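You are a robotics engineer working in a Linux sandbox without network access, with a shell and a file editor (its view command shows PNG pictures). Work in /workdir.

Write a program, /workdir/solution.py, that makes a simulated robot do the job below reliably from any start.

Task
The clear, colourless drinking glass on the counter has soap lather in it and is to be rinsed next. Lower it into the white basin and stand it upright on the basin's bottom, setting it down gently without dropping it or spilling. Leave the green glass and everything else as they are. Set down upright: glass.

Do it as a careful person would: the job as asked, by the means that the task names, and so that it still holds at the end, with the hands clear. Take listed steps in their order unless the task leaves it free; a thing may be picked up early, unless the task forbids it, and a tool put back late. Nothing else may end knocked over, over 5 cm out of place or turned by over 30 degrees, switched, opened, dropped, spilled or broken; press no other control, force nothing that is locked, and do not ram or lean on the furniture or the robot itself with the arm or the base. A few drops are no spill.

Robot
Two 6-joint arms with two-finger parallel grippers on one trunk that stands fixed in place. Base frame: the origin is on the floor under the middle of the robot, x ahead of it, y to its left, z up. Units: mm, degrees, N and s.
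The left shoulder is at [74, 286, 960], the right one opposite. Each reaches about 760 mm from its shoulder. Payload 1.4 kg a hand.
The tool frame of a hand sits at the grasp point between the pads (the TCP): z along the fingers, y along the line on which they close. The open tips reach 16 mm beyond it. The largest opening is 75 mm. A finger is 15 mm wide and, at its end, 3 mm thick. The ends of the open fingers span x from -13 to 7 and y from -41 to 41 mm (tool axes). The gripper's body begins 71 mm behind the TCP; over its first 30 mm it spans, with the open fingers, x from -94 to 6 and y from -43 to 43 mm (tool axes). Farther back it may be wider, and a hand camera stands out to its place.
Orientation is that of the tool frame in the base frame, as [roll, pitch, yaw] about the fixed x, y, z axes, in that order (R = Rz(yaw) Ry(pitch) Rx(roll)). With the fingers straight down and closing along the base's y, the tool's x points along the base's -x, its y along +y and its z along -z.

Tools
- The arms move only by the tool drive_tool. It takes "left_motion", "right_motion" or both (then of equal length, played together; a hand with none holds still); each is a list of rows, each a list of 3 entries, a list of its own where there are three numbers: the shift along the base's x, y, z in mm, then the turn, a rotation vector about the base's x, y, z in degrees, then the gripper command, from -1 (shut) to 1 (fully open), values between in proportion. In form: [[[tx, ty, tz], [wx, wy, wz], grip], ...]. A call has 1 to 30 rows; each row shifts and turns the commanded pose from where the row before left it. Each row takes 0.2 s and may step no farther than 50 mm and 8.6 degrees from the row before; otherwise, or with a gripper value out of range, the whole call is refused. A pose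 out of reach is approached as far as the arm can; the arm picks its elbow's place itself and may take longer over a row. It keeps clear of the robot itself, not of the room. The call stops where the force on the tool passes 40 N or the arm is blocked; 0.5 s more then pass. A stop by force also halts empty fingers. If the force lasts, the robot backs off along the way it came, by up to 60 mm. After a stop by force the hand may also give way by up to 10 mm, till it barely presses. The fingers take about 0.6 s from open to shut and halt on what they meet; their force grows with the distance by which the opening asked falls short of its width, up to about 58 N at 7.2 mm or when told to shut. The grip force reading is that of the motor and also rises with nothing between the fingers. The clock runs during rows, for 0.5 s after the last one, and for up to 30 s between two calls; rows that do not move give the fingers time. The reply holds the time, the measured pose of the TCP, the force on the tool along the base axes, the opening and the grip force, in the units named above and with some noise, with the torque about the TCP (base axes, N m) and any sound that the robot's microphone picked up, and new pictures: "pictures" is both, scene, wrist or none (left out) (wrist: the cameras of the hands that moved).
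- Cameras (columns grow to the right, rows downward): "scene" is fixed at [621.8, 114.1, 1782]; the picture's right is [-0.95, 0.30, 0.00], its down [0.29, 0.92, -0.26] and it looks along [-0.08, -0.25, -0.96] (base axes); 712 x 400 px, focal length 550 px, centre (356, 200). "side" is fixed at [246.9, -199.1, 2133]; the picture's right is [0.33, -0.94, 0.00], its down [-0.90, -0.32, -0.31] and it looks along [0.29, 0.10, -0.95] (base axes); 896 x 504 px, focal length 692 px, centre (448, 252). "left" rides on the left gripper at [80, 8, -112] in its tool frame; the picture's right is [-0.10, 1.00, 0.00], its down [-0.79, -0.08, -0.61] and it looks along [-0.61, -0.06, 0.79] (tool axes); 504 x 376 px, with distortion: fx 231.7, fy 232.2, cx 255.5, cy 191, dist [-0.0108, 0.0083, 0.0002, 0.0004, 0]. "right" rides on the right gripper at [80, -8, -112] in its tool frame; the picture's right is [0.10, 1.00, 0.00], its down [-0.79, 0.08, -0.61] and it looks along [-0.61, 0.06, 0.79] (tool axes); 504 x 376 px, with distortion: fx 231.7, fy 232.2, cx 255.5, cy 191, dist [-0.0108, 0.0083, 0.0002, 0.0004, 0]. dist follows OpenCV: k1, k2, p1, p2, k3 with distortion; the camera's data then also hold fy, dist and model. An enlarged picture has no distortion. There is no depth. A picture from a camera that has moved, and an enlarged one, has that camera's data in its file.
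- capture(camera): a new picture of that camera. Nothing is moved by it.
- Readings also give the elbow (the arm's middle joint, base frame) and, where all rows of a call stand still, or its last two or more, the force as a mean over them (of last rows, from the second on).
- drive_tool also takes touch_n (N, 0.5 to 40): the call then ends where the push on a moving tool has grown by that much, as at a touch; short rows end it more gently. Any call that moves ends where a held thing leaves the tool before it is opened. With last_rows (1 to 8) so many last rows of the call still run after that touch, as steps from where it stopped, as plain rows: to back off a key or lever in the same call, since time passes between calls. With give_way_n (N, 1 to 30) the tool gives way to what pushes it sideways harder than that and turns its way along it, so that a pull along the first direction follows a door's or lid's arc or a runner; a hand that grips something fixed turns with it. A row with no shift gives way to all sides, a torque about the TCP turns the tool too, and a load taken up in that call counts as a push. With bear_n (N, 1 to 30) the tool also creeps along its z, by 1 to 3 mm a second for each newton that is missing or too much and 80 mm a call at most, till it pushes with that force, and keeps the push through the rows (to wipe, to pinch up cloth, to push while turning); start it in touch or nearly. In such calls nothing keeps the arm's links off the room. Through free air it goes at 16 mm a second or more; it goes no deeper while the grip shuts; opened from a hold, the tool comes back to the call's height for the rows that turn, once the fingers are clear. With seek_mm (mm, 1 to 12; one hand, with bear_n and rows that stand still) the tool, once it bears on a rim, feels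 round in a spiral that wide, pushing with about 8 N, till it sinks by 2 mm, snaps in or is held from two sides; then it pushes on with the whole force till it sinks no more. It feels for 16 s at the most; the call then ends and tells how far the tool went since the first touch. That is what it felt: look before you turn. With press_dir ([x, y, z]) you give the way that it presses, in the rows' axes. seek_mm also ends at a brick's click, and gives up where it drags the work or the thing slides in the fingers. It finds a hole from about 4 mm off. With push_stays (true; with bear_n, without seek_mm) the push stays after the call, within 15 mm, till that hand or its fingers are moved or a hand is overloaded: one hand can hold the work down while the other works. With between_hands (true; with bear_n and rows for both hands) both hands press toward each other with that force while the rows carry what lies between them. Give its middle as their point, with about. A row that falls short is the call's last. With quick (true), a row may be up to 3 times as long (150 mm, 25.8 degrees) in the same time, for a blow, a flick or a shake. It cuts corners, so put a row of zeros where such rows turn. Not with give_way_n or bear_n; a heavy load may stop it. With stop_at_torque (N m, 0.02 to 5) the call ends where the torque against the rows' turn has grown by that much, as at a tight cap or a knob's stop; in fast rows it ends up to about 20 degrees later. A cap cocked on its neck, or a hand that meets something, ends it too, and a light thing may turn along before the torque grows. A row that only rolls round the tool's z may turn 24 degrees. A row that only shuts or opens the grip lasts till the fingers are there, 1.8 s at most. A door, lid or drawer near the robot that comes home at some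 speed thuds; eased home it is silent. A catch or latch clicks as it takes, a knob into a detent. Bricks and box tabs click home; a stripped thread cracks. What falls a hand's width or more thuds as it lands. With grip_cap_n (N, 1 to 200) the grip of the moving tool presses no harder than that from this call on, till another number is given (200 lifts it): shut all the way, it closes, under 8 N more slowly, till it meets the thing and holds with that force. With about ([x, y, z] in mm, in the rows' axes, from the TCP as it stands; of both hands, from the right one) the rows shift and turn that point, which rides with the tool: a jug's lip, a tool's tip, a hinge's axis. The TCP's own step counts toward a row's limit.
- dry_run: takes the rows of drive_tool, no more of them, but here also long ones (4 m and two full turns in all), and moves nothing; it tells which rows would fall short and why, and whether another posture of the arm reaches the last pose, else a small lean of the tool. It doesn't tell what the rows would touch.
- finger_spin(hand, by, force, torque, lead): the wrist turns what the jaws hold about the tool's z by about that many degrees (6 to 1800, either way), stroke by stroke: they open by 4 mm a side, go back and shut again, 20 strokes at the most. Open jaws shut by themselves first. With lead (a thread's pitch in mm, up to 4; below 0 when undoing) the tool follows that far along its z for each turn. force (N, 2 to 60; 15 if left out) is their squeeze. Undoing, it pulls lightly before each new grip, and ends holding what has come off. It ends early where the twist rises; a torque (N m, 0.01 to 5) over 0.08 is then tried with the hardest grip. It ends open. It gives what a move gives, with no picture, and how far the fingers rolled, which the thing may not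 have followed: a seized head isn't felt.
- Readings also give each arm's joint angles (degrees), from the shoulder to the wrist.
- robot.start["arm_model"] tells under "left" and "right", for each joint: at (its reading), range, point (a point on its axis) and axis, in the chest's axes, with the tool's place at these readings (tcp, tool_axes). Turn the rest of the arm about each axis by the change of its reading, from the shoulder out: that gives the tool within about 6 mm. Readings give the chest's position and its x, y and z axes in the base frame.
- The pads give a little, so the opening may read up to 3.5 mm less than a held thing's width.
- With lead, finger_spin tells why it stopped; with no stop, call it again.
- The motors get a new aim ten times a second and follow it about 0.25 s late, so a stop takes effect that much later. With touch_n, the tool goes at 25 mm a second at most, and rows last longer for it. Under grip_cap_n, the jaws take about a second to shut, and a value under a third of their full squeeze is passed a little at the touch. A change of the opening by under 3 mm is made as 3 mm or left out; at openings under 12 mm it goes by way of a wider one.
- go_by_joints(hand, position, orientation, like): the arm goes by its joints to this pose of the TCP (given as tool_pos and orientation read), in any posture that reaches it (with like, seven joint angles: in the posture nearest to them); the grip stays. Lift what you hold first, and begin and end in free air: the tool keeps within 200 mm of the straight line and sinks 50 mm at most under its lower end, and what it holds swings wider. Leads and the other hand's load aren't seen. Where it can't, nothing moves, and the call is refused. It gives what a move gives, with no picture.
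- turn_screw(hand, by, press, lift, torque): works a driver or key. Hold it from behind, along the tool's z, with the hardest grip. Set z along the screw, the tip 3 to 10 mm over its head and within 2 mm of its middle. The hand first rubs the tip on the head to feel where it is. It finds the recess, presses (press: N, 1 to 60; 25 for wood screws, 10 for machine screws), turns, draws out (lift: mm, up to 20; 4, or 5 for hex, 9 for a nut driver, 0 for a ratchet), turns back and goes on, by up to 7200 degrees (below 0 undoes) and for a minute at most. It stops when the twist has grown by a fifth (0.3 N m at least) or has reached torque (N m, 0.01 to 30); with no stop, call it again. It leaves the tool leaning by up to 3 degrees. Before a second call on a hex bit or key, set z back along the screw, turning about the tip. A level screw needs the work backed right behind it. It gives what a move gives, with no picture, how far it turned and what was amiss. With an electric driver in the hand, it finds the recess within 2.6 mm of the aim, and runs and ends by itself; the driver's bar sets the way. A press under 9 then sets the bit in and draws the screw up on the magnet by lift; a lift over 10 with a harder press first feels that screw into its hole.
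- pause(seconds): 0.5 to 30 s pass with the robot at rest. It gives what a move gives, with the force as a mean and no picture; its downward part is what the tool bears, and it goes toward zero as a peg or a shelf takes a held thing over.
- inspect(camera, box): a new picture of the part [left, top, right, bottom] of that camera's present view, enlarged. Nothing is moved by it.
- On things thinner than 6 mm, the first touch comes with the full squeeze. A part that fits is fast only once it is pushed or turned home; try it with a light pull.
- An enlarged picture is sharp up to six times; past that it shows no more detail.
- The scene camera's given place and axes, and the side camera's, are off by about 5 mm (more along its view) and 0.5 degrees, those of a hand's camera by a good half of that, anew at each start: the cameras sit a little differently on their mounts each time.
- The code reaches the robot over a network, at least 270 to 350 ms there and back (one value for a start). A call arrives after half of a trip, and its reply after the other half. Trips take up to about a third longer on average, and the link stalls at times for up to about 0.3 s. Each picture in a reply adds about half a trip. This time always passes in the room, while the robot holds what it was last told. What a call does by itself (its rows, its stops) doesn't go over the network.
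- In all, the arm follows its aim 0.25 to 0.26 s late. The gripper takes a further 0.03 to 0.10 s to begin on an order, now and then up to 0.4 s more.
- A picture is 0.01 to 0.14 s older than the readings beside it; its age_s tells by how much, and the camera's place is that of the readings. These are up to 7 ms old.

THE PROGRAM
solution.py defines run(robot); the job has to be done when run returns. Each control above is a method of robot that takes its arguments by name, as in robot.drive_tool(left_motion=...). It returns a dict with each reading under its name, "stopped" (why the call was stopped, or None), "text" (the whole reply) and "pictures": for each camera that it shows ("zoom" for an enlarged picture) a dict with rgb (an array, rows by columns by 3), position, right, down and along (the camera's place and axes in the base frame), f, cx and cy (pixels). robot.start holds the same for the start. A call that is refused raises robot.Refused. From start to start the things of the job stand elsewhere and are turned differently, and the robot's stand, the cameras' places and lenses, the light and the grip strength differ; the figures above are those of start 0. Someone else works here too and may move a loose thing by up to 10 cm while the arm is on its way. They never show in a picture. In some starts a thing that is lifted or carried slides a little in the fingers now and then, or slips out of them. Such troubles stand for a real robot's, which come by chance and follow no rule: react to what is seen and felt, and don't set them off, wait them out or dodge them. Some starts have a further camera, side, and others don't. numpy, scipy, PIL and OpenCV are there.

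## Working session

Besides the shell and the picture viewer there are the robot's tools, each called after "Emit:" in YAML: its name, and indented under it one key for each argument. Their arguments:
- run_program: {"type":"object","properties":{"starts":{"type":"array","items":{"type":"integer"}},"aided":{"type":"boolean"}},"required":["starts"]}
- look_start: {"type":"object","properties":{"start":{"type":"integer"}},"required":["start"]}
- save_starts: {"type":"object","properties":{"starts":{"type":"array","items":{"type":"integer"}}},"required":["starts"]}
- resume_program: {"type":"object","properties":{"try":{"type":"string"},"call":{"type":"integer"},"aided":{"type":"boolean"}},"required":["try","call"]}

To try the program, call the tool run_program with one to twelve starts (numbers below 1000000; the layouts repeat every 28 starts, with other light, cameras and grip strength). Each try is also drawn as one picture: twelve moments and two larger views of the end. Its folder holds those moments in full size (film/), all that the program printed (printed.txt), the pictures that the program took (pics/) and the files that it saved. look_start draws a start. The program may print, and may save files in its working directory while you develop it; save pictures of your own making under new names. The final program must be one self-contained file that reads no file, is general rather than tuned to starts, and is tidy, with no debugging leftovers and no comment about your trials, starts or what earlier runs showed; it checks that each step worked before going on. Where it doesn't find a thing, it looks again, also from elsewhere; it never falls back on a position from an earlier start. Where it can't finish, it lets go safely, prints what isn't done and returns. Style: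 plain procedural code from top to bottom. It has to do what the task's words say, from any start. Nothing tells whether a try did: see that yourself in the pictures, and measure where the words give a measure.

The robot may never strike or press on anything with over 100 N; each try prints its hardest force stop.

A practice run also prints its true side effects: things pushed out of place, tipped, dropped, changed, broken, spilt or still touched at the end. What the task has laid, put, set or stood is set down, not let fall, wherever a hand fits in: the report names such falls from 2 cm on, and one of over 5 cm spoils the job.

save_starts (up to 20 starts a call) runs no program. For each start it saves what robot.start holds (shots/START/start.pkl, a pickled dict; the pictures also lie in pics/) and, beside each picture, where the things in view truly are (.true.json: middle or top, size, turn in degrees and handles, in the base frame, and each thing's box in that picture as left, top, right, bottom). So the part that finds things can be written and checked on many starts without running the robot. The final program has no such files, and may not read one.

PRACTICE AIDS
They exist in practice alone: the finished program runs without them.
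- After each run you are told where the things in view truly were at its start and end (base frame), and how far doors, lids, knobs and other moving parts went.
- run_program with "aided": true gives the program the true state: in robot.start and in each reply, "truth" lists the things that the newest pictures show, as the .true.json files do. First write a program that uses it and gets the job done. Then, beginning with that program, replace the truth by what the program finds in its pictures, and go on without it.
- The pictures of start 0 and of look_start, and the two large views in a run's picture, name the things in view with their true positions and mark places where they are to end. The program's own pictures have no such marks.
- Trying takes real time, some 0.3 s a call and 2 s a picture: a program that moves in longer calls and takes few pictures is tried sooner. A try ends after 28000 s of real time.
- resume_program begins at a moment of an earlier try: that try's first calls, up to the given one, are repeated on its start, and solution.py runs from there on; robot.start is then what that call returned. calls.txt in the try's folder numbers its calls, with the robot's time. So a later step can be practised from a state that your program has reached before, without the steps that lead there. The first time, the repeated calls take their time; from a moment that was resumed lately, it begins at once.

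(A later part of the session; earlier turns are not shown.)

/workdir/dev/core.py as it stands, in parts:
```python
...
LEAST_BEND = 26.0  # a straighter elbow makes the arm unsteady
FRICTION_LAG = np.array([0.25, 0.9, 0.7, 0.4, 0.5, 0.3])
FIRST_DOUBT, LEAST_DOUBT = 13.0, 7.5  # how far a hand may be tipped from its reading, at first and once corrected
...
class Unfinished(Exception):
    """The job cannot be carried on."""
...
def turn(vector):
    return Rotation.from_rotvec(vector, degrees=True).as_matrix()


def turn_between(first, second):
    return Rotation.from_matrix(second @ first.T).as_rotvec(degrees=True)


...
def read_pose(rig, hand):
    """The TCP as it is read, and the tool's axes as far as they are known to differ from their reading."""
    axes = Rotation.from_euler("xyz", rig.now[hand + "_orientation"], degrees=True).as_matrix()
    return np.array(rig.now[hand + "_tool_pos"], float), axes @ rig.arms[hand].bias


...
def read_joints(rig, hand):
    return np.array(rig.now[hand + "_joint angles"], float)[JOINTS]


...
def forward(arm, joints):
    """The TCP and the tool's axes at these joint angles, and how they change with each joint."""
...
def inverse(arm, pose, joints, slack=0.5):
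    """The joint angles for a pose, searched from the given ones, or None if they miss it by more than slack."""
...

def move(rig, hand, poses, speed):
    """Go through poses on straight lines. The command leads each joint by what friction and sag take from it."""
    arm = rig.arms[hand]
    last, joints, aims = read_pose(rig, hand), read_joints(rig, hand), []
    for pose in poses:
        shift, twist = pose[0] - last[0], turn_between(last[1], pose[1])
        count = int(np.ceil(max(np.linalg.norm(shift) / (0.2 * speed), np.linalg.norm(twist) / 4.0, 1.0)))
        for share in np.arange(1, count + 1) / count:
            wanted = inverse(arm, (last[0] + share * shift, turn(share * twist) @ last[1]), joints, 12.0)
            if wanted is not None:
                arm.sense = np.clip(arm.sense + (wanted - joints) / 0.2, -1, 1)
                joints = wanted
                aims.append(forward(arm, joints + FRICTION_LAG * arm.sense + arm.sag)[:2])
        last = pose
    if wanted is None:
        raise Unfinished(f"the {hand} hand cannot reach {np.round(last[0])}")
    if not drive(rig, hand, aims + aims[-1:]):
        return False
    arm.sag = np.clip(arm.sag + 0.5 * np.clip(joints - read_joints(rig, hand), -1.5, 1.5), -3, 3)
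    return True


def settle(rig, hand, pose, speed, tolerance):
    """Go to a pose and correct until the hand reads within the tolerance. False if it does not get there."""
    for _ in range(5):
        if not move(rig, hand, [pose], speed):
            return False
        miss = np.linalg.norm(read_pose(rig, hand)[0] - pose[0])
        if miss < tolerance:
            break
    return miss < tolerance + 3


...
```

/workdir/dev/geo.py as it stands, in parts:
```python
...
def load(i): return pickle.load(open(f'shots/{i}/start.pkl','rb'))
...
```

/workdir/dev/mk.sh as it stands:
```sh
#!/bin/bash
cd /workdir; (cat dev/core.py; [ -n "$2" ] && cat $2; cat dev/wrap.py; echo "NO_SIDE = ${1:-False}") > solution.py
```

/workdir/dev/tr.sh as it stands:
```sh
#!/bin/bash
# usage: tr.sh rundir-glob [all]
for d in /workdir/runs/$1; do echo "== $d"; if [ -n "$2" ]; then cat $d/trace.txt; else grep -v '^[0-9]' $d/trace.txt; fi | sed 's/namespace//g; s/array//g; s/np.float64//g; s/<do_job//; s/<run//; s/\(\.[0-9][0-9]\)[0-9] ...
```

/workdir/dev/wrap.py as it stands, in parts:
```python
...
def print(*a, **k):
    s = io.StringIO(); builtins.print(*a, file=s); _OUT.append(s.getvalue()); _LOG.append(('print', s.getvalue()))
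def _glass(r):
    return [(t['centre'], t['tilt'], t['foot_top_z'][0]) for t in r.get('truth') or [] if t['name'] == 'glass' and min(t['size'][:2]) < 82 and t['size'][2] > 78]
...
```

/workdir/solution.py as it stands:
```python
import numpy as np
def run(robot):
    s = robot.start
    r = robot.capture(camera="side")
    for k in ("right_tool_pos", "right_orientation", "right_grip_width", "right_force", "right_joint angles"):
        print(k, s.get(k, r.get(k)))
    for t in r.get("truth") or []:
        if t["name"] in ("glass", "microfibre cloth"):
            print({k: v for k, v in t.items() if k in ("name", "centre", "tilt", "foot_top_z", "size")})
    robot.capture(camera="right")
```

Emit:
resume_program:
  try: "runs/025_start54321"
  call: 20
  aided: true

```text
start 54321: the program ran to its end; ended at 57 s after 2 calls; force stops 0; side effects: cloth was pushed out of place; glass clear is still touched; picture: runs/029_start54321/film.png
truly, at the start (base frame, mm): glass middle [670.0, -399.0, 862.0], turned -117.0 degrees; basin middle [667.0, 103.0, 719.0], turned -90.0 degrees; microfibre cloth middle [534.0, -227.0, 827.0], its own corners [[467.0, -148.0, 821.0], [465.0, -161.0, 823.0], [461.0, -159.0, 827.0], [472.0, -151.0, 831.0]], 27% lying open; notice card middle [477.0, -420.0, 820.0], turned -90.0 degrees; glass middle [686.0, -170.0, 857.0], turned -80.0 degrees
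truly, at the end (base frame, mm): glass middle [455.0, -132.0, 903.0], turned -81.0 degrees; basin middle [667.0, 103.0, 719.0], turned -90.0 degrees; microfibre cloth middle [509.0, -173.0, 827.0], its own corners [[445.0, -93.0, 821.0], [442.0, -106.0, 823.0], [438.0, -104.0, 827.0], [450.0, -96.0, 831.0]], 27% lying open; glass middle [686.0, -170.0, 857.0], turned -80.0 degrees; notice card middle [477.0, -420.0, 820.0], turned -90.0 degrees; drain stopper middle [628.0, 102.0, 669.0], turned to 90.0 degrees (shut 0.0, open 90.0); foam soap pump middle [839.0, -304.0, 980.0], slid to -0.0 (shut 0.0, open 15.0); foam soap bottle middle [837.0, -308.0, 884.0], turned -134.0 degrees
truly, parts that move: socket lid turns from 0 (shut) to 100 (open) degrees: -0 at the start, -0 to -0 on the way, -0 at the end; foam soap pump slides from 0 (shut) to 15 (open) mm: -0 at the start, -0 to -0 on the way, -0 at the end; drain stopper turns from 0 (shut) to 90 (open) degrees: 90 at the start, 90 to 90 on the way, 90 at the end
right_tool_pos [449.6, -108.3, 923.6]
right_orientation [-173.5, 43.5, -154.0]
right_grip_width 6.0
right_force [4.4, 0.7, -1.3]
right_joint angles [29.3, 10.3, 0.0, 114.9, 11.6, 98.7, 2.4]
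{'name': 'glass', 'centre': [455.0, -132.0, 903.0], 'size': [80.0, 78.0, 84.0], 'tilt': 4, 'foot_top_z': [858.0, 948.0]}
{'name': 'microfibre cloth', 'centre': [509.0, -173.0, 827.0]}
{'name': 'glass', 'centre': [686.0, -170.0, 857.0], 'size': [86.0, 84.0, 75.0], 'tilt': 0, 'foot_top_z': [820.0, 895.0]}
```

Emit:
resume_program:
  try: "runs/025_start54321"
  call: 16
  aided: true

```text
start 54321: the program ran to its end; ended at 48 s after 2 calls; force stops 0; side effects: glass clear is still touched; picture: runs/030_start54321/film.png
truly, at the start (base frame, mm): glass middle [670.0, -399.0, 862.0], turned -117.0 degrees; basin middle [667.0, 103.0, 719.0], turned -90.0 degrees; microfibre cloth middle [534.0, -227.0, 827.0], its own corners [[467.0, -148.0, 821.0], [465.0, -161.0, 823.0], [461.0, -159.0, 827.0], [472.0, -151.0, 831.0]], 27% lying open; notice card middle [477.0, -420.0, 820.0], turned -90.0 degrees; glass middle [686.0, -170.0, 857.0], turned -80.0 degrees
truly, at the end (base frame, mm): glass middle [673.0, -400.0, 863.0], turned -113.0 degrees; basin middle [667.0, 103.0, 719.0], turned -90.0 degrees; foam soap bottle middle [837.0, -308.0, 884.0], turned -134.0 degrees; socket lid middle [816.0, -434.0, 995.0], turned to -0.0 degrees (shut 0.0, open 100.0); foam soap pump middle [839.0, -304.0, 980.0], slid to -0.0 (shut 0.0, open 15.0); glass middle [686.0, -170.0, 857.0], turned -80.0 degrees; microfibre cloth middle [534.0, -227.0, 827.0], its own corners [[467.0, -148.0, 821.0], [465.0, -161.0, 823.0], [461.0, -159.0, 827.0], [472.0, -151.0, 831.0]], 27% lying open; notice card middle [477.0, -420.0, 820.0], turned -90.0 degrees; aloe shower gel bottle middle [944.0, -215.0, 918.0], turned -178.0 degrees; shower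 gel cap middle [944.0, -215.0, 1014.0], turned -178.0 degrees; lemon mouthwash bottle middle [949.0, -147.0, 914.0], turned -118.0 degrees; mouthwash cap middle [949.0, -147.0, 1009.0], turned -118.0 degrees
truly, parts that move: drain stopper turns from 0 (shut) to 90 (open) degrees: 90 at the start, 90 to 90 on the way, 90 at the end; tap lever turns from 0 (shut) to 25 (open) degrees: -0 at the start, -0 to -0 on the way, -0 at the end; temperature lever turns from -45 (shut) to 45 (open) degrees: -3 at the start, -3 to -3 on the way, -3 at the end; socket lid turns from 0 (shut) to 100 (open) degrees: -0 at the start, -0 to -0 on the way, -0 at the end; foam soap pump slides from 0 (shut) to 15 (open) mm: -0 at the start, -0 to -0 on the way, -0 at the end
right_tool_pos [687.2, -365.0, 883.9]
right_orientation [-171.4, 44.1, 176.2]
right_grip_width 6.0
right_force [-2.7, 0.6, 0.4]
right_joint angles [-3.6, 58.0, 0.0, 48.9, 29.0, 98.7, 0.1]
{'name': 'glass', 'centre': [673.0, -400.0, 863.0], 'size': [80.0, 78.0, 84.0], 'tilt': 2, 'foot_top_z': [819.0, 907.0]}
{'name': 'glass', 'centre': [686.0, -170.0, 857.0], 'size': [86.0, 84.0, 75.0], 'tilt': 0, 'foot_top_z': [820.0, 895.0]}
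{'name': 'microfibre cloth', 'centre': [534.0, -227.0, 827.0]}
```

```bash
cd /workdir && dev/mk.sh && cat > dev/cl.py <<'EOF'
import pickle, glob, numpy as np
for f in sorted(glob.glob('runs/*/log.pkl')):
    try: L = pickle.load(open(f, 'rb'))
    except Exception as e: continue
    c = [t['centre'] for e in L if e[0] != 'print' and len(e) > 2 and isinstance(e[2], dict) for t in (e[2].get('truth') or []) if t['name'] == 'microfibre cloth']
    if c:
        d = np.abs(np.array(c) - c[0]).max()
        if d > 0: print(f, d)
print('done')
EOF
python dev/cl.py; ls runs/*/log.pkl | wc -l
```

```text
99Traceback (most recent call last):
  File "/workdir/dev/cl.py", line 5, in <module>
    c = [t['centre'] for e in L if e[0] != 'print' and len(e) > 2 and isinstance(e[2], dict) for t in (e[2].get('truth') or []) if t['name'] == 'microfibre cloth']
                                   ~^^^
KeyError: 0
```

Emit:
run_program:
  starts: [54321]
  aided: false

```text
start 54321: the program ran to its end; ended at 148 s after 71 calls; force stops 0; side effects: cloth was pushed out of place; picture: runs/031_start54321/film.png
truly, at the start (base frame, mm): glass middle [670.0, -399.0, 862.0], turned -117.0 degrees; basin middle [667.0, 103.0, 719.0], turned -90.0 degrees; microfibre cloth middle [534.0, -227.0, 827.0], its own corners [[467.0, -148.0, 821.0], [465.0, -161.0, 823.0], [461.0, -159.0, 827.0], [472.0, -151.0, 831.0]], 27% lying open; notice card middle [477.0, -420.0, 820.0], turned -90.0 degrees; glass middle [686.0, -170.0, 857.0], turned -80.0 degrees
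truly, at the end (base frame, mm): glass middle [679.0, 157.0, 720.0], turned -85.0 degrees; basin middle [667.0, 103.0, 719.0], turned -90.0 degrees; notice card middle [477.0, -420.0, 820.0], turned -90.0 degrees; microfibre cloth middle [494.0, -139.0, 827.0], its own corners [[442.0, -51.0, 821.0], [437.0, -63.0, 823.0], [434.0, -61.0, 827.0], [446.0, -55.0, 831.0]], 27% lying open
truly, parts that move: drain stopper turns from 0 (shut) to 90 (open) degrees: 90 at the start, 90 to 90 on the way, 90 at the end; tap lever turns from 0 (shut) to 25 (open) degrees: -0 at the start, -0 to -0 on the way, -0 at the end; temperature lever turns from -45 (shut) to 45 (open) degrees: -3 at the start, -3 to -3 on the way, -3 at the end; socket lid turns from 0 (shut) to 100 (open) degrees: -0 at the start, -0 to -0 on the way, -0 at the end; foam soap pump slides from 0 (shut) to 15 (open) mm: -0 at the start, -0 to -0 on the way, -0 at the end; left cupboard door turns from 0 (shut) to 90 (open) degrees: 0 at the start, 0 to 0 on the way, 0 at the end
The clear glass stands upright in the basin.
```

```bash
cd /workdir && dev/tr.sh 031_start54321 all | sed -n 14,45p; cat > dev/cl.py <<'EOF'
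import pickle, glob, numpy as np
for f in sorted(glob.glob('runs/*/log.pkl')):
    try: L = pickle.load(open(f, 'rb'))
    except Exception as e: continue
    c = [t['centre'] for e in L if isinstance(e, tuple) and e[0] != 'print' and len(e) > 2 and isinstance(e[2], dict) for t in (e[2].get('truth') or []) if t['name'] == 'microfibre cloth']
    if c:
        d = np.abs(np.array(c) - c[0]).max()
        if d > 0: print(f, d)
print('done')
EOF
python dev/cl.py
python - <<'EOF'
import pickle, numpy as np
np.set_printoptions(precision=1, suppress=True, linewidth=200)
for run in ('031', '026'):
    L = [e for e in pickle.load(open(f'/workdir/runs/{run}_start54321/log.pkl','rb')) if e[0] != 'print']
    print(run)
    aim = None
    for i, e in enumerate(L, 1):
        if e[0] == 'drive_tool' and 'right_motion' in e[1] and 13 <= i <= 24:
            rows = e[1]['right_motion']
            print(i, len(rows), np.array(e[2]['right_tool_pos']), np.array(e[2]['right_joint angles']), 'dt', e[2]['clock'] - L[i-2][2].get('clock', 0))
            print('   dz', np.cumsum([r[0][2] for r in rows]))
EOF
```

```text
7 t21 r set_opening<close_in<take_glass 5 [ 316.2 -232.6 990.4] Fz 0.3 w 43.9 el 93.4 [] 
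pinch right -9.03 slope=42 1 0.0
8 t25 r move<travel<close_in 12 [ 611.6 -388.4 1006. ] Fz 4.5 w 43.9 el 42.5 [] 
9 inspect side []
rings [(0.95, ([ 678.1, -167.4, 899. ]), ([ 1.6, -0.3]), 0.2)] 41.5 [94 18 18]
10 capture right []
rings [(0.83, ([ 664.2, -394.7, 885. ]), ([ 4.5, -0.6]), 0)] 38.7 [83 83 83 59 52 41 41 34 34 31]
see right want [ 663.8 -396.1 903.2] got [ 673.6 -395.9 889.6]
pinch right -8.86 slope=48 1 0.0
11 t30 r move<settle<close_in 8 [ 681.8 -360.9 922.7] Fz 1.2 w 43.9 el 40.7 [] 
12 capture right []
rings [(0.63, ([ 677.6, -396.3, 889.3]), ([-0.2, 0.4]), 0)] 38.7 [63 52 48 44 33 31 30 30 29 29]
13 t32 r move<settle<take_glass 3 [ 681.5 -360.8 905.2] Fz 0.9 w 43.9 el 45.0 [] 
14 t35 r move<settle<take_glass 6 [ 682.3 -361. 875.9] Fz 1.5 w 43.9 el 49.0 [] 
15 t36 r move<settle<take_glass 2 [ 683.3 -361.6 875.1] Fz -1.6 w 43.9 el 49.9 [] 
16 t37 r move<settle<take_glass 2 [ 684.7 -361.1 880.7] Fz -1.9 w 43.9 el 48.7 [] 
17 t40 r set_opening<take_glass<relay 9 [ 686.2 -363.1 889.2] Fz -0.5 w 5.0 el 48.1 [] 
route [([ 675.6, -396.1, 889.5]), ([ 460.1, -136.1, 889.5]), ([461.6, 151.9, 889.5])] 40.0
18 t42 r move<settle<carry 5 [ 680.5 -360.6 909.3] Fz -0.4 w 5.0 el 32.0 [] 
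19 t44 r move<settle<carry 4 [ 678.8 -363.4 916.5] Fz -2.7 w 5.0 el 37.0 [] 
20 t45 r move<settle<carry 3 [ 682.7 -362.8 922.1] Fz -2.6 w 4.8 el 32.1 [] 
21 t50 r move<carry<carry_to_front 19 [ 447. -104.7 928.9] Fz -1.9 w 4.8 el 114.1 [] 
22 t54 r move<carry<carry_to_front 16 [436.1 176.9 925.1] Fz -3.3 w 4.8 el 50.0 [] 
23 t55 r move<settle<carry 2 [437.6 177.1 928.9] Fz -3.0 w 4.8 el 49.0 [] 
24 t56 r move<settle<carry 2 [439.7 179.3 933.8] Fz -1.6 w 4.8 el 47.4 [] 
25 t58 r move<carry<set_down 5 [439.1 178.4 912.3] Fz -2.2 w 4.8 el 54.0 [] 
26 t60 r lower_to_rest<set_down<relay 3 [438.4 178.2 907.9] Fz -0.9 w 4.8 el 55.3 [] 
27 t61 r lower_to_rest<set_down<relay 3 [438.9 178.9 906.8] Fz -0.7 w 4.8 el 55.7 [] 
28 t62 r lower_to_rest<set_down<relay 3 [439. 178.5 902.1] Fz -0.6 w 4.8 el 56.9 [] 
29 t64 r lower_to_rest<set_down<relay 3 [439. 178.5 898.6] Fz -0.4 w 4.8 el 57.7 [] 
30 t65 r lower_to_rest<set_down<relay 3 [439. 178.6 894.9] Fz -0.6 w 4.8 el 58.8 [] 
31 t67 r lower_to_rest<set_down<relay 3 [439.1 178.4 891.3] Fz -0.7 w 4.8 el 59.7 [] 
runs/017_start57/log.pkl 35.0
runs/017_start62/log.pkl 1.0
runs/018_start57/log.pkl 1.0
runs/018_start58/log.pkl 1.0
runs/018_start61/log.pkl 1.0
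runs/018_start63/log.pkl 1.0
runs/018_start71/log.pkl 1.0
runs/018_start74/log.pkl 1.0
runs/020_start61/log.pkl 1.0
runs/020_start64/log.pkl 1.0
runs/020_start65/log.pkl 1.0
runs/020_start66/log.pkl 1.0
runs/021_start56/log.pkl 1.0
runs/021_start59/log.pkl 1.0
runs/021_start61/log.pkl 1.0
runs/021_start68/log.pkl 7.0
runs/021_start69/log.pkl 3.0
runs/021_start70/log.pkl 1.0
runs/022_start56/log.pkl 3.0
runs/022_start61/log.pkl 2.0
runs/022_start68/log.pkl 8.0
done
031
13 3 [ 681.5 -360.8  905.2] [-3.6 57.2  0.  45.  35.  97.4  0.4] dt 32.5
   dz [-17.2 -24.4 -24.4]
14 6 [ 682.3 -361.   875.9] [-3.7 58.4  0.  49.  30.2 97.1  0.2] dt 2.1000000000000014
   dz [ -7.3 -12.3 -17.3 -22.2 -27.2 -27.2]
15 2 [ 683.3 -361.6  875.1] [-3.8 58.2  0.  49.9 29.1 97.2  0.2] dt 1.1999999999999957
   dz [21.4 21.4]
16 2 [ 684.7 -361.1  880.7] [-3.6 58.2  0.  48.7 30.  97.5  0.2] dt 1.3000000000000043
   dz [10.5 10.5]
17 9 [ 686.2 -363.1  889.2] [-3.6 57.7  0.  48.1 30.2 98.1  0. ] dt 2.8999999999999986
   dz [0. 0. 0. 0. 0. 0. 0. 0. 0.]
18 5 [ 680.5 -360.6  909.3] [-3.8 62.6  0.  32.  45.4 96.6  0.4] dt 2.0
   dz [ 5.   9.3 19.3 29.2 29.2]
19 4 [ 678.8 -363.4  916.5] [-4.  59.6  0.  37.  42.4 97.1  0.2] dt 1.6000000000000014
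   dz [ 3.3 10.1 16.8 16.8]
20 3 [ 682.7 -362.8  922.1] [-3.9 61.5  0.  32.1 45.  97.1  0. ] dt 1.5
   dz [-13.7 -10.1 -10.1]
21 19 [ 447.  -104.7  928.9] [ 30.    9.8   0.  114.1  12.9  98.9   2.2] dt 4.600000000000001
   dz [7.4 7.2 7.1 7.  6.9 6.9 6.8 6.8 6.8 6.9 7.  7.1 7.1 7.2 7.3 7.5 7.7 7.9 7.9]
22 16 [436.1 176.9 925.1] [53.6 51.8  0.  50.  36.1 97.1  0.5] dt 4.099999999999994
   dz [-7.2 -7.2 -7.2 -7.2 -7.2 -7.2 -7.3 -7.4 -7.5 -7.6 -7.6 -7.6 -7.6 -7.6 -7.7 -7.7]
23 2 [437.6 177.1 928.9] [53.5 51.9  0.  49.  36.8 97.   0.2] dt 1.2000000000000028
   dz [8.3 8.3]
24 2 [439.7 179.3 933.8] [53.6 52.3  0.  47.4 37.3 97.5  0.3] dt 1.2999999999999972
   dz [3.9 3.9]
026
13 4 [ 680.7 -360.2  904.6] [-3.6 56.4  0.  46.8 33.7 97.2  0.2] dt 35.2
   dz [-14.8 -13.1 -15.  -15. ]
14 6 [ 680.4 -360.5  873.4] [-3.7 57.6  0.  51.1 28.8 97.1  0. ] dt 2.0999999999999943
   dz [-14.3 -24.2 -29.1 -33.9 -38.8 -38.8]
15 3 [ 685.2 -361.3  877.7] [-3.7 57.7  0.  50.6 28.  97.3  0.1] dt 1.4000000000000057
   dz [11.7 24.1 24.1]
16 9 [ 685.7 -363.4  880.5] [-3.7 57.6  0.  50.5 27.9 97.9  0.2] dt 3.0999999999999943
   dz [0. 0. 0. 0. 0. 0. 0. 0. 0.]
17 5 [ 681.  -360.2  902.5] [-3.9 60.1  0.  39.  40.  96.4  0.3] dt 1.9000000000000057
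   dz [13.1 16.1 18.  28.  28. ]
18 3 [ 681.3 -363.3  917.9] [-3.9 58.   0.  40.3 39.2 97.2  0.2] dt 1.3999999999999986
   dz [21.5 27.4 27.4]
19 19 [ 449.9 -106.9  920.8] [ 29.3  11.    0.  114.4  11.8  98.5   2.2] dt 4.699999999999996
   dz [ -8.1  -8.3  -8.5  -8.7  -8.9  -9.1  -9.3  -9.4  -9.6  -9.6  -9.7  -9.7  -9.8  -9.9 -10.  -10.  -10.  -10.  -10. ]
20 16 [436.4 189.7 917.7] [54.3 54.3  0.  47.6 35.1 97.1  0.4] dt 4.0
   dz [-6.1 -6.2 -6.2 -6.3 -6.4 -6.5 -6.6 -6.8 -7.  -7.1 -7.2 -7.3 -7.4 -7.5 -7.6 -7.6]
21 2 [438.5 190.3 925.4] [54.2 54.9  0.  44.7 37.2 97.1  0. ] dt 1.3000000000000043
   dz [7.7 7.7]
22 5 [438.2 190.3 905.9] [54.3 54.3  0.  50.5 31.8 97.1  0.1] dt 1.7999999999999972
   dz [ -7.2  -7.2 -10.  -15.4 -15.4]
23 3 [438.8 189.9 901.4] [54.2 54.2  0.  51.7 30.7 97.1  0.1] dt 1.5
   dz [-2.5 -5.  -5. ]
24 3 [438.5 190.2 899.2] [54.2 54.1  0.  52.5 29.8 97.1  0.1] dt 1.3999999999999986
   dz [-2.5 -5.  -5. ]
```

```bash
cd /workdir && python - <<'EOF'
import pickle
L = [e for e in pickle.load(open('/workdir/runs/031_start54321/log.pkl','rb')) if e[0] != 'print']
rows = L[20][1]['right_motion']
open('/workdir/dev/probe2.py','w').write('''import numpy as np
ROWS = %r
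def show(r, tag):
    g = [(t["centre"], t["tilt"], t["foot_top_z"][0]) for t in r.get("truth") or [] if t["name"] == "glass" and t["size"][2] > 78]
    c = [t["centre"] for t in r.get("truth") or [] if t["name"] == "microfibre cloth"]
    print(tag, round(r["clock"], 1), r["right_tool_pos"], r["right_joint angles"], g, c)
def run(robot):
    show(robot.start, "start")
    for k in range(0, len(ROWS), STEP):
        show(robot.drive_tool(right_motion=ROWS[k:k + STEP], pictures="none"), k + STEP)
''' % ([[[round(v,2) for v in r[0]], [round(v,3) for v in r[1]], r[2]] for r in rows],))
EOF
(cat dev/probe2.py; echo "STEP = 2") > solution.py
```

```text
(no output)
```

Emit:
resume_program:
  try: "runs/031_start54321"
  call: 20
  aided: true

```text
start 54321: the program ran to its end; ended at 57 s after 10 calls; force stops 0; side effects: glass clear is still touched; picture: runs/032_start54321/film.png
truly, at the start (base frame, mm): glass middle [670.0, -399.0, 862.0], turned -117.0 degrees; basin middle [667.0, 103.0, 719.0], turned -90.0 degrees; microfibre cloth middle [534.0, -227.0, 827.0], its own corners [[467.0, -148.0, 821.0], [465.0, -161.0, 823.0], [461.0, -159.0, 827.0], [472.0, -151.0, 831.0]], 27% lying open; notice card middle [477.0, -420.0, 820.0], turned -90.0 degrees; glass middle [686.0, -170.0, 857.0], turned -80.0 degrees
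truly, at the end (base frame, mm): glass middle [454.0, -127.0, 903.0], turned -81.0 degrees; basin middle [667.0, 103.0, 719.0], turned -90.0 degrees; microfibre cloth middle [534.0, -227.0, 827.0], its own corners [[467.0, -148.0, 821.0], [465.0, -161.0, 823.0], [461.0, -159.0, 827.0], [472.0, -151.0, 831.0]], 27% lying open; glass middle [686.0, -170.0, 857.0], turned -80.0 degrees; notice card middle [477.0, -420.0, 820.0], turned -90.0 degrees; drain stopper middle [628.0, 102.0, 669.0], turned to 90.0 degrees (shut 0.0, open 90.0)
truly, parts that move: drain stopper turns from 0 (shut) to 90 (open) degrees: 90 at the start, 90 to 90 on the way, 90 at the end; tap lever turns from 0 (shut) to 25 (open) degrees: -0 at the start, -0 to -0 on the way, -0 at the end; temperature lever turns from -45 (shut) to 45 (open) degrees: -3 at the start, -3 to -3 on the way, -3 at the end; socket lid turns from 0 (shut) to 100 (open) degrees: -0 at the start, -0 to -0 on the way, -0 at the end; foam soap pump slides from 0 (shut) to 15 (open) mm: -0 at the start, -0 to -0 on the way, -0 at the end
start 45.1 [682.9, -362.8, 922.4] [-3.9, 61.5, 0.0, 32.1, 45.0, 97.1, 0.0] [([666.0, -396.0, 894.0], 4, 848.0)] [[534.0, -227.0, 827.0]]
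2 46.3 [655.1, -330.8, 926.6] [-1.2, 47.4, 0.0, 57.8, 32.2, 96.2, -0.6] [([618.0, -365.0, 867.0], 6, 820.0)] [[534.0, -227.0, 827.0]]
4 47.5 [628.2, -303.0, 918.8] [1.5, 40.5, 0.0, 71.1, 26.7, 95.7, -1.3] [([601.0, -338.0, 865.0], 7, 817.0)] [[534.0, -227.0, 827.0]]
6 48.8 [601.2, -273.2, 923.1] [4.6, 33.8, 0.0, 81.1, 23.2, 95.3, -1.5] [([598.0, -307.0, 897.0], 4, 851.0)] [[534.0, -227.0, 827.0]]
8 50.0 [574.6, -244.8, 923.7] [7.9, 28.4, 0.0, 89.3, 20.6, 95.1, -1.6] [([573.0, -278.0, 897.0], 4, 852.0)] [[534.0, -227.0, 827.0]]
10 51.2 [548.6, -216.9, 924.9] [11.5, 23.5, 0.0, 96.2, 18.3, 95.3, -1.3] [([549.0, -248.0, 899.0], 4, 853.0)] [[534.0, -227.0, 827.0]]
12 52.5 [522.7, -188.9, 925.2] [15.8, 19.3, 0.0, 102.4, 16.1, 96.3, -0.6] [([525.0, -219.0, 899.0], 4, 854.0)] [[534.0, -227.0, 827.0]]
14 53.7 [496.3, -160.7, 925.9] [20.1, 15.3, 0.0, 107.6, 14.4, 96.8, 0.1] [([501.0, -189.0, 900.0], 4, 855.0)] [[534.0, -227.0, 827.0]]
16 55.0 [471.6, -132.6, 927.2] [24.9, 12.5, 0.0, 110.9, 14.0, 97.7, 1.1] [([478.0, -159.0, 902.0], 4, 857.0)] [[534.0, -227.0, 827.0]]
18 56.2 [446.2, -103.4, 928.3] [30.1, 10.1, 0.0, 113.7, 13.4, 98.9, 2.4] [([454.0, -127.0, 903.0], 4, 857.0)] [[534.0, -227.0, 827.0]]
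20 57.2 [446.2, -103.5, 928.0] [30.1, 10.1, 0.0, 113.8, 13.5, 98.9, 2.4] [([454.0, -127.0, 903.0], 4, 857.0)] [[534.0, -227.0, 827.0]]
```

```bash
cd /workdir && (cat dev/probe2.py; cat <<'EOF'
def run(robot):
    show(robot.start, "start")
    r = robot.drive_tool(right_motion=ROWS[:2], pictures="none")
    show(r, 2); print(r["right_force"], r["right_grip_width"], r["right_orientation"], r["text"][-300:])
    for k in range(5):
        r = robot.pause(seconds=0.5)
        show(r, "pause"); print(r["right_force"], r["right_grip_width"], r["right_orientation"])
    r = robot.capture(camera="side"); show(r, "cap")
    r = robot.capture(camera="right")
EOF
) > solution.py
```

```text
(no output)
```

Emit:
resume_program:
  try: "runs/031_start54321"
  call: 20
  aided: true

```text
start 54321: the program crashed; ended at 54 s after 7 calls; force stops 0; side effects: glass clear is still touched; picture: runs/033_start54321/film.png
truly, at the start (base frame, mm): glass middle [670.0, -399.0, 862.0], turned -117.0 degrees; basin middle [667.0, 103.0, 719.0], turned -90.0 degrees; microfibre cloth middle [534.0, -227.0, 827.0], its own corners [[467.0, -148.0, 821.0], [465.0, -161.0, 823.0], [461.0, -159.0, 827.0], [472.0, -151.0, 831.0]], 27% lying open; notice card middle [477.0, -420.0, 820.0], turned -90.0 degrees; glass middle [686.0, -170.0, 857.0], turned -80.0 degrees
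truly, at the end (base frame, mm): glass middle [645.0, -365.0, 908.0], turned -108.0 degrees; basin middle [667.0, 103.0, 719.0], turned -90.0 degrees; glass middle [686.0, -170.0, 857.0], turned -80.0 degrees; microfibre cloth middle [534.0, -227.0, 827.0], its own corners [[467.0, -148.0, 821.0], [465.0, -161.0, 823.0], [461.0, -159.0, 827.0], [472.0, -151.0, 831.0]], 27% lying open; foam soap pump middle [839.0, -304.0, 980.0], slid to -0.0 (shut 0.0, open 15.0); socket lid middle [816.0, -434.0, 995.0], turned to -0.0 degrees (shut 0.0, open 100.0); foam soap bottle middle [837.0, -308.0, 884.0], turned -134.0 degrees; notice card middle [477.0, -420.0, 820.0], turned -90.0 degrees; aloe shower gel bottle middle [944.0, -215.0, 918.0], turned -178.0 degrees; shower gel cap middle [944.0, -215.0, 1014.0], turned -178.0 degrees; lemon mouthwash bottle middle [949.0, -147.0, 914.0], turned -118.0 degrees; mouthwash cap middle [949.0, -147.0, 1009.0], turned -118.0 degrees
truly, parts that move: socket lid turns from 0 (shut) to 100 (open) degrees: -0 at the start, -0 to -0 on the way, -0 at the end; foam soap pump slides from 0 (shut) to 15 (open) mm: -0 at the start, -0 to -0 on the way, -0 at the end
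start 45.1 [682.9, -362.8, 922.4] [-3.9, 61.5, 0.0, 32.1, 45.0, 97.1, 0.0] [([666.0, -396.0, 894.0], 4, 848.0)] [[534.0, -227.0, 827.0]]
2 46.3 [655.1, -330.8, 926.6] [-1.2, 47.4, 0.0, 57.8, 32.2, 96.2, -0.6] [([618.0, -365.0, 867.0], 6, 820.0)] [[534.0, -227.0, 827.0]]
[3.4, -0.5, -2.6] 4.8 [-173.3, 42.5, 179.7] _width: 4.8
right_finger_force: 58.4
right_joint angles: [-1.2, 47.4, 0.0, 57.8, 32.2, 96.2, -0.6]
right_elbow: [274.0, -304.1, 1139.0]
right joints allow a turn about the tool's z of: [120.0, -120.0]
chest position: [-0.2, -0.1, 959.9]
chest axes: [[1.0, 0.0, 0.0], [0.0, 1.0, 0.0], [0.0, 0.0, 1.0]]
pause 47.6 [651.3, -330.3, 931.7] [-1.2, 46.1, 0.0, 58.9, 32.5, 96.1, -0.7] [([638.0, -365.0, 898.0], 4, 852.0)] [[534.0, -227.0, 827.0]]
[-13.8, -0.9, -5.0] 4.8 [-173.2, 42.4, 179.8]
pause 49.0 [652.7, -330.6, 935.3] [-1.2, 46.1, 0.0, 58.3, 32.6, 96.1, -0.8] [([644.0, -365.0, 908.0], 4, 863.0)] [[534.0, -227.0, 827.0]]
[-13.7, 0.0, -4.2] 4.8 [-173.2, 42.9, 179.8]
pause 50.3 [652.8, -330.6, 935.3] [-1.2, 46.1, 0.0, 58.3, 32.6, 96.1, -0.8] [([644.0, -365.0, 908.0], 4, 863.0)] [[534.0, -227.0, 827.0]]
[-11.6, -1.4, -3.1] 4.8 [-173.2, 42.9, 179.8]
pause 51.6 [652.9, -330.5, 935.4] [-1.2, 46.1, 0.0, 58.3, 32.6, 96.1, -0.8] [([645.0, -365.0, 908.0], 4, 863.0)] [[534.0, -227.0, 827.0]]
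[-11.7, -0.5, -3.4] 4.8 [-173.2, 42.9, 179.8]
pause 52.9 [653.0, -330.5, 935.4] [-1.2, 46.1, 0.0, 58.3, 32.6, 96.1, -0.8] [([645.0, -365.0, 908.0], 4, 863.0)] [[534.0, -227.0, 827.0]]
[-11.8, -0.6, -4.1] 4.8 [-173.2, 42.9, 179.9]
Traceback (most recent call last):
  File "solution.py", line 18, in run
    r = robot.capture(camera="side"); show(r, "cap")
                                      ~~~~^^^^^^^^^^
  File "solution.py", line 6, in show
    print(tag, round(r["clock"], 1), r["right_tool_pos"], r["right_joint angles"], g, c)
                     ~^^^^^^^^^
KeyError: 'clock'
```

```bash
cd /workdir && (cat dev/probe2.py; cat <<'EOF'
def off(r):
    g = [t for t in r.get("truth") or [] if t["name"] == "glass" and t["size"][2] > 78][0]
    return (np.array(g["centre"]) - r["right_tool_pos"]).round().tolist(), g["foot_top_z"][0], r["right_joint angles"][3]
def split(rows, parts, sign=1):
    out = []
    for r, m in zip(rows, parts):
        out += [[(sign * np.array(r[0]) / m).tolist(), (sign * np.array(r[1]) / m).tolist(), r[2]]] * m
    return out
def run(robot):
    robot.drive_tool(right_motion=[[[-3, 0, 3], [0, 0, 0], -1]] * 2, pictures="none")
    print("rest", off(robot.pause(seconds=3)))
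    for parts in ([1, 1], [2, 1], [3, 2], [5, 3], [8, 5], [1, 1, 1, 1], [3, 2, 1, 1], [5, 3, 2, 2], [1] * 6, [5, 3, 2, 2, 2, 1]):
        n = len(parts)
        r = robot.drive_tool(right_motion=split(ROWS[:n], parts), pictures="none")
        a = off(r); b = off(robot.drive_tool(right_motion=[[[0, 0, 0], [0, 0, 0], -1]], pictures="none")); c = off(robot.pause(seconds=2))
        r = robot.drive_tool(right_motion=split(ROWS[:n], [6, 4, 3, 2, 2, 2], -1)[::-1], pictures="none")
        print(parts, a, b, c, "back", off(r), off(robot.pause(seconds=2)))
EOF
) > solution.py
```

```text
(no output)
```

Emit:
resume_program:
  try: "runs/031_start54321"
  call: 20
  aided: true

```text
start 54321: the program ran to its end; ended at 176 s after 52 calls; force stops 0; side effects: glass clear is still touched; picture: runs/034_start54321/film.png
truly, at the start (base frame, mm): glass middle [670.0, -399.0, 862.0], turned -117.0 degrees; basin middle [667.0, 103.0, 719.0], turned -90.0 degrees; microfibre cloth middle [534.0, -227.0, 827.0], its own corners [[467.0, -148.0, 821.0], [465.0, -161.0, 823.0], [461.0, -159.0, 827.0], [472.0, -151.0, 831.0]], 27% lying open; notice card middle [477.0, -420.0, 820.0], turned -90.0 degrees; glass middle [686.0, -170.0, 857.0], turned -80.0 degrees
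truly, at the end (base frame, mm): glass middle [666.0, -391.0, 910.0], turned -110.0 degrees; basin middle [667.0, 103.0, 719.0], turned -90.0 degrees; socket lid middle [816.0, -434.0, 995.0], turned to -0.0 degrees (shut 0.0, open 100.0); foam soap pump middle [839.0, -304.0, 980.0], slid to -0.0 (shut 0.0, open 15.0); foam soap bottle middle [837.0, -308.0, 884.0], turned -134.0 degrees; glass middle [686.0, -170.0, 857.0], turned -80.0 degrees; microfibre cloth middle [531.0, -220.0, 827.0], its own corners [[464.0, -142.0, 821.0], [461.0, -154.0, 823.0], [457.0, -153.0, 827.0], [469.0, -145.0, 831.0]], 28% lying open; notice card middle [477.0, -420.0, 820.0], turned -90.0 degrees; aloe shower gel bottle middle [944.0, -215.0, 918.0], turned -178.0 degrees; shower gel cap middle [944.0, -215.0, 1014.0], turned -178.0 degrees; lemon mouthwash bottle middle [949.0, -147.0, 914.0], turned -118.0 degrees; mouthwash cap middle [949.0, -147.0, 1009.0], turned -118.0 degrees
truly, parts that move: socket lid turns from 0 (shut) to 100 (open) degrees: -0 at the start, -0 to -0 on the way, -0 at the end; foam soap pump slides from 0 (shut) to 15 (open) mm: -0 at the start, -0 to -0 on the way, -0 at the end
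rest ([-16.0, -34.0, -30.0], 837.0, 37.9)
[1, 1] ([-28.0, -34.0, -57.0], 830.0, 59.5) ([-9.0, -34.0, -27.0], 852.0, 61.1) ([-9.0, -35.0, -28.0], 853.0, 61.0) back ([-14.0, -32.0, -28.0], 857.0, 38.6) ([-14.0, -31.0, -28.0], 857.0, 38.6)
[2, 1] ([-24.0, -35.0, -49.0], 827.0, 59.4) ([-10.0, -35.0, -28.0], 848.0, 59.5) ([-9.0, -35.0, -28.0], 848.0, 59.4) back ([-11.0, -32.0, -24.0], 864.0, 36.1) ([-14.0, -32.0, -29.0], 861.0, 35.8)
[3, 2] ([-20.0, -35.0, -43.0], 830.0, 59.4) ([-10.0, -35.0, -28.0], 842.0, 59.8) ([-10.0, -35.0, -29.0], 843.0, 59.7) back ([-14.0, -33.0, -29.0], 860.0, 37.7) ([-14.0, -32.0, -29.0], 860.0, 37.6)
[5, 3] ([-8.0, -35.0, -28.0], 852.0, 58.2) ([-9.0, -35.0, -28.0], 852.0, 58.2) ([-9.0, -35.0, -28.0], 852.0, 58.3) back ([-15.0, -32.0, -31.0], 856.0, 37.0) ([-15.0, -32.0, -29.0], 853.0, 37.5)
[8, 5] ([-9.0, -35.0, -28.0], 853.0, 58.0) ([-9.0, -35.0, -28.0], 853.0, 58.0) ([-9.0, -35.0, -28.0], 853.0, 58.0) back ([-12.0, -32.0, -26.0], 862.0, 36.2) ([-14.0, -33.0, -29.0], 861.0, 35.8)
[1, 1, 1, 1] ([-30.0, -35.0, -57.0], 819.0, 73.0) ([-6.0, -34.0, -28.0], 848.0, 73.4) ([-6.0, -34.0, -28.0], 850.0, 73.1) back ([-13.0, -32.0, -28.0], 864.0, 35.6) ([-13.0, -32.0, -30.0], 864.0, 35.5)
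[3, 2, 1, 1] ([-18.0, -35.0, -44.0], 832.0, 71.9) ([-6.0, -34.0, -28.0], 847.0, 72.3) ([-6.0, -34.0, -27.0], 848.0, 72.3) back ([-10.0, -32.0, -22.0], 866.0, 34.9) ([-14.0, -32.0, -29.0], 857.0, 35.5)
[5, 3, 2, 2] ([-5.0, -34.0, -28.0], 855.0, 71.7) ([-6.0, -34.0, -27.0], 855.0, 71.7) ([-6.0, -35.0, -27.0], 855.0, 71.8) back ([-7.0, -33.0, -17.0], 864.0, 33.9) ([-15.0, -32.0, -30.0], 855.0, 33.0)
[1, 1, 1, 1, 1, 1] ([-37.0, -37.0, -69.0], 817.0, 81.9) ([-6.0, -34.0, -31.0], 848.0, 82.8) ([-3.0, -34.0, -27.0], 855.0, 82.3) back ([-11.0, -32.0, -25.0], 864.0, 35.0) ([-13.0, -32.0, -29.0], 862.0, 34.2)
[5, 3, 2, 2, 2, 1] ([-3.0, -33.0, -27.0], 859.0, 80.8) ([-3.0, -33.0, -26.0], 859.0, 80.8) ([-3.0, -33.0, -26.0], 859.0, 80.9) back ([-12.0, -32.0, -28.0], 866.0, 35.3) ([-13.0, -32.0, -30.0], 865.0, 35.2)
```

```bash
cd /workdir && python - <<'EOF'
s = open('dev/core.py').read()
old = s[s.index('def move(rig, hand, poses, speed):'):s.index('def settle(')]
new = '''def paced_aims(arm, way, leads):
    """One pose per row along a way of joint angles, with more rows where a joint would turn too fast."""
    steps = np.diff(way, axis=0)
    rows = np.maximum(np.max(np.abs(steps[:, :3]) / MOST_JOINT_STEP, axis=1), 1.0)
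    ends = np.cumsum(rows)
    times = np.linspace(0, ends[-1], int(np.ceil(ends[-1])) + 1)[1:]
    return [forward(arm, way[k + 1] - steps[k] * (ends[k] - time) / rows[k] + leads[k])[:2]
            for k, time in zip(np.searchsorted(ends, times), times)]


def move(rig, hand, poses, speed):
    """Go through poses on straight lines. The command leads each joint by what friction and sag take from it."""
    arm = rig.arms[hand]
    last, way, leads = read_pose(rig, hand), [read_joints(rig, hand)], []
    for pose in poses:
        shift, twist = pose[0] - last[0], turn_between(last[1], pose[1])
        count = int(np.ceil(max(np.linalg.norm(shift) / (0.2 * speed), np.linalg.norm(twist) / 4.0, 1.0)))
        for share in np.arange(1, count + 1) / count:
            wanted = inverse(arm, (last[0] + share * shift, turn(share * twist) @ last[1]), way[-1], 12.0)
            if wanted is not None:
                arm.sense = np.clip(arm.sense + (wanted - way[-1]) / 0.2, -1, 1)
                way.append(wanted)
                leads.append(FRICTION_LAG * arm.sense + arm.sag)
        last = pose
    if wanted is None:
        raise Unfinished(f"the {hand} hand cannot reach {np.round(last[0])}")
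    aims = paced_aims(arm, way, leads)
    if not drive(rig, hand, aims + aims[-1:]):
        return False
    arm.sag = np.clip(arm.sag + 0.5 * np.clip(way[-1] - read_joints(rig, hand), -1.5, 1.5), -3, 3)
    return True


'''
s = s.replace(old, new)
s = s.replace('''FRICTION_LAG = np.array(''', '''MOST_JOINT_STEP = np.array([3.0, 1.5, 2.5])  # per row, for shoulder and elbow; faster, the hand strays from its reading
FRICTION_LAG = np.array(''', 1)
open('dev/core.py', 'w').write(s)
EOF
cat > dev/inj4.py <<'EOF'


# ======== probe: cut the carrying moves into pieces and log how the glass lies to the reading ========
_drive = drive
def drive(rig, hand, aims, openings=None):
    if rig.hold is None or openings is not None:
        return _drive(rig, hand, aims, openings)
    for k in range(0, len(aims), 8):
        if not _drive(rig, hand, aims[k:k + 8]): return False
        g = _glass(rig.now)
        if g: print("DBG off", hand[0], len(aims), np.array(g[0][0]) - rig.now[hand + "_tool_pos"], "foot", g[0][2], "tilt", g[0][1], "el", rig.now[hand + "_joint angles"][3])
    return True
EOF
awk 'length > 120 && !/DBG/' dev/core.py; dev/mk.sh False dev/inj4.py
```

```text
(no output)
```

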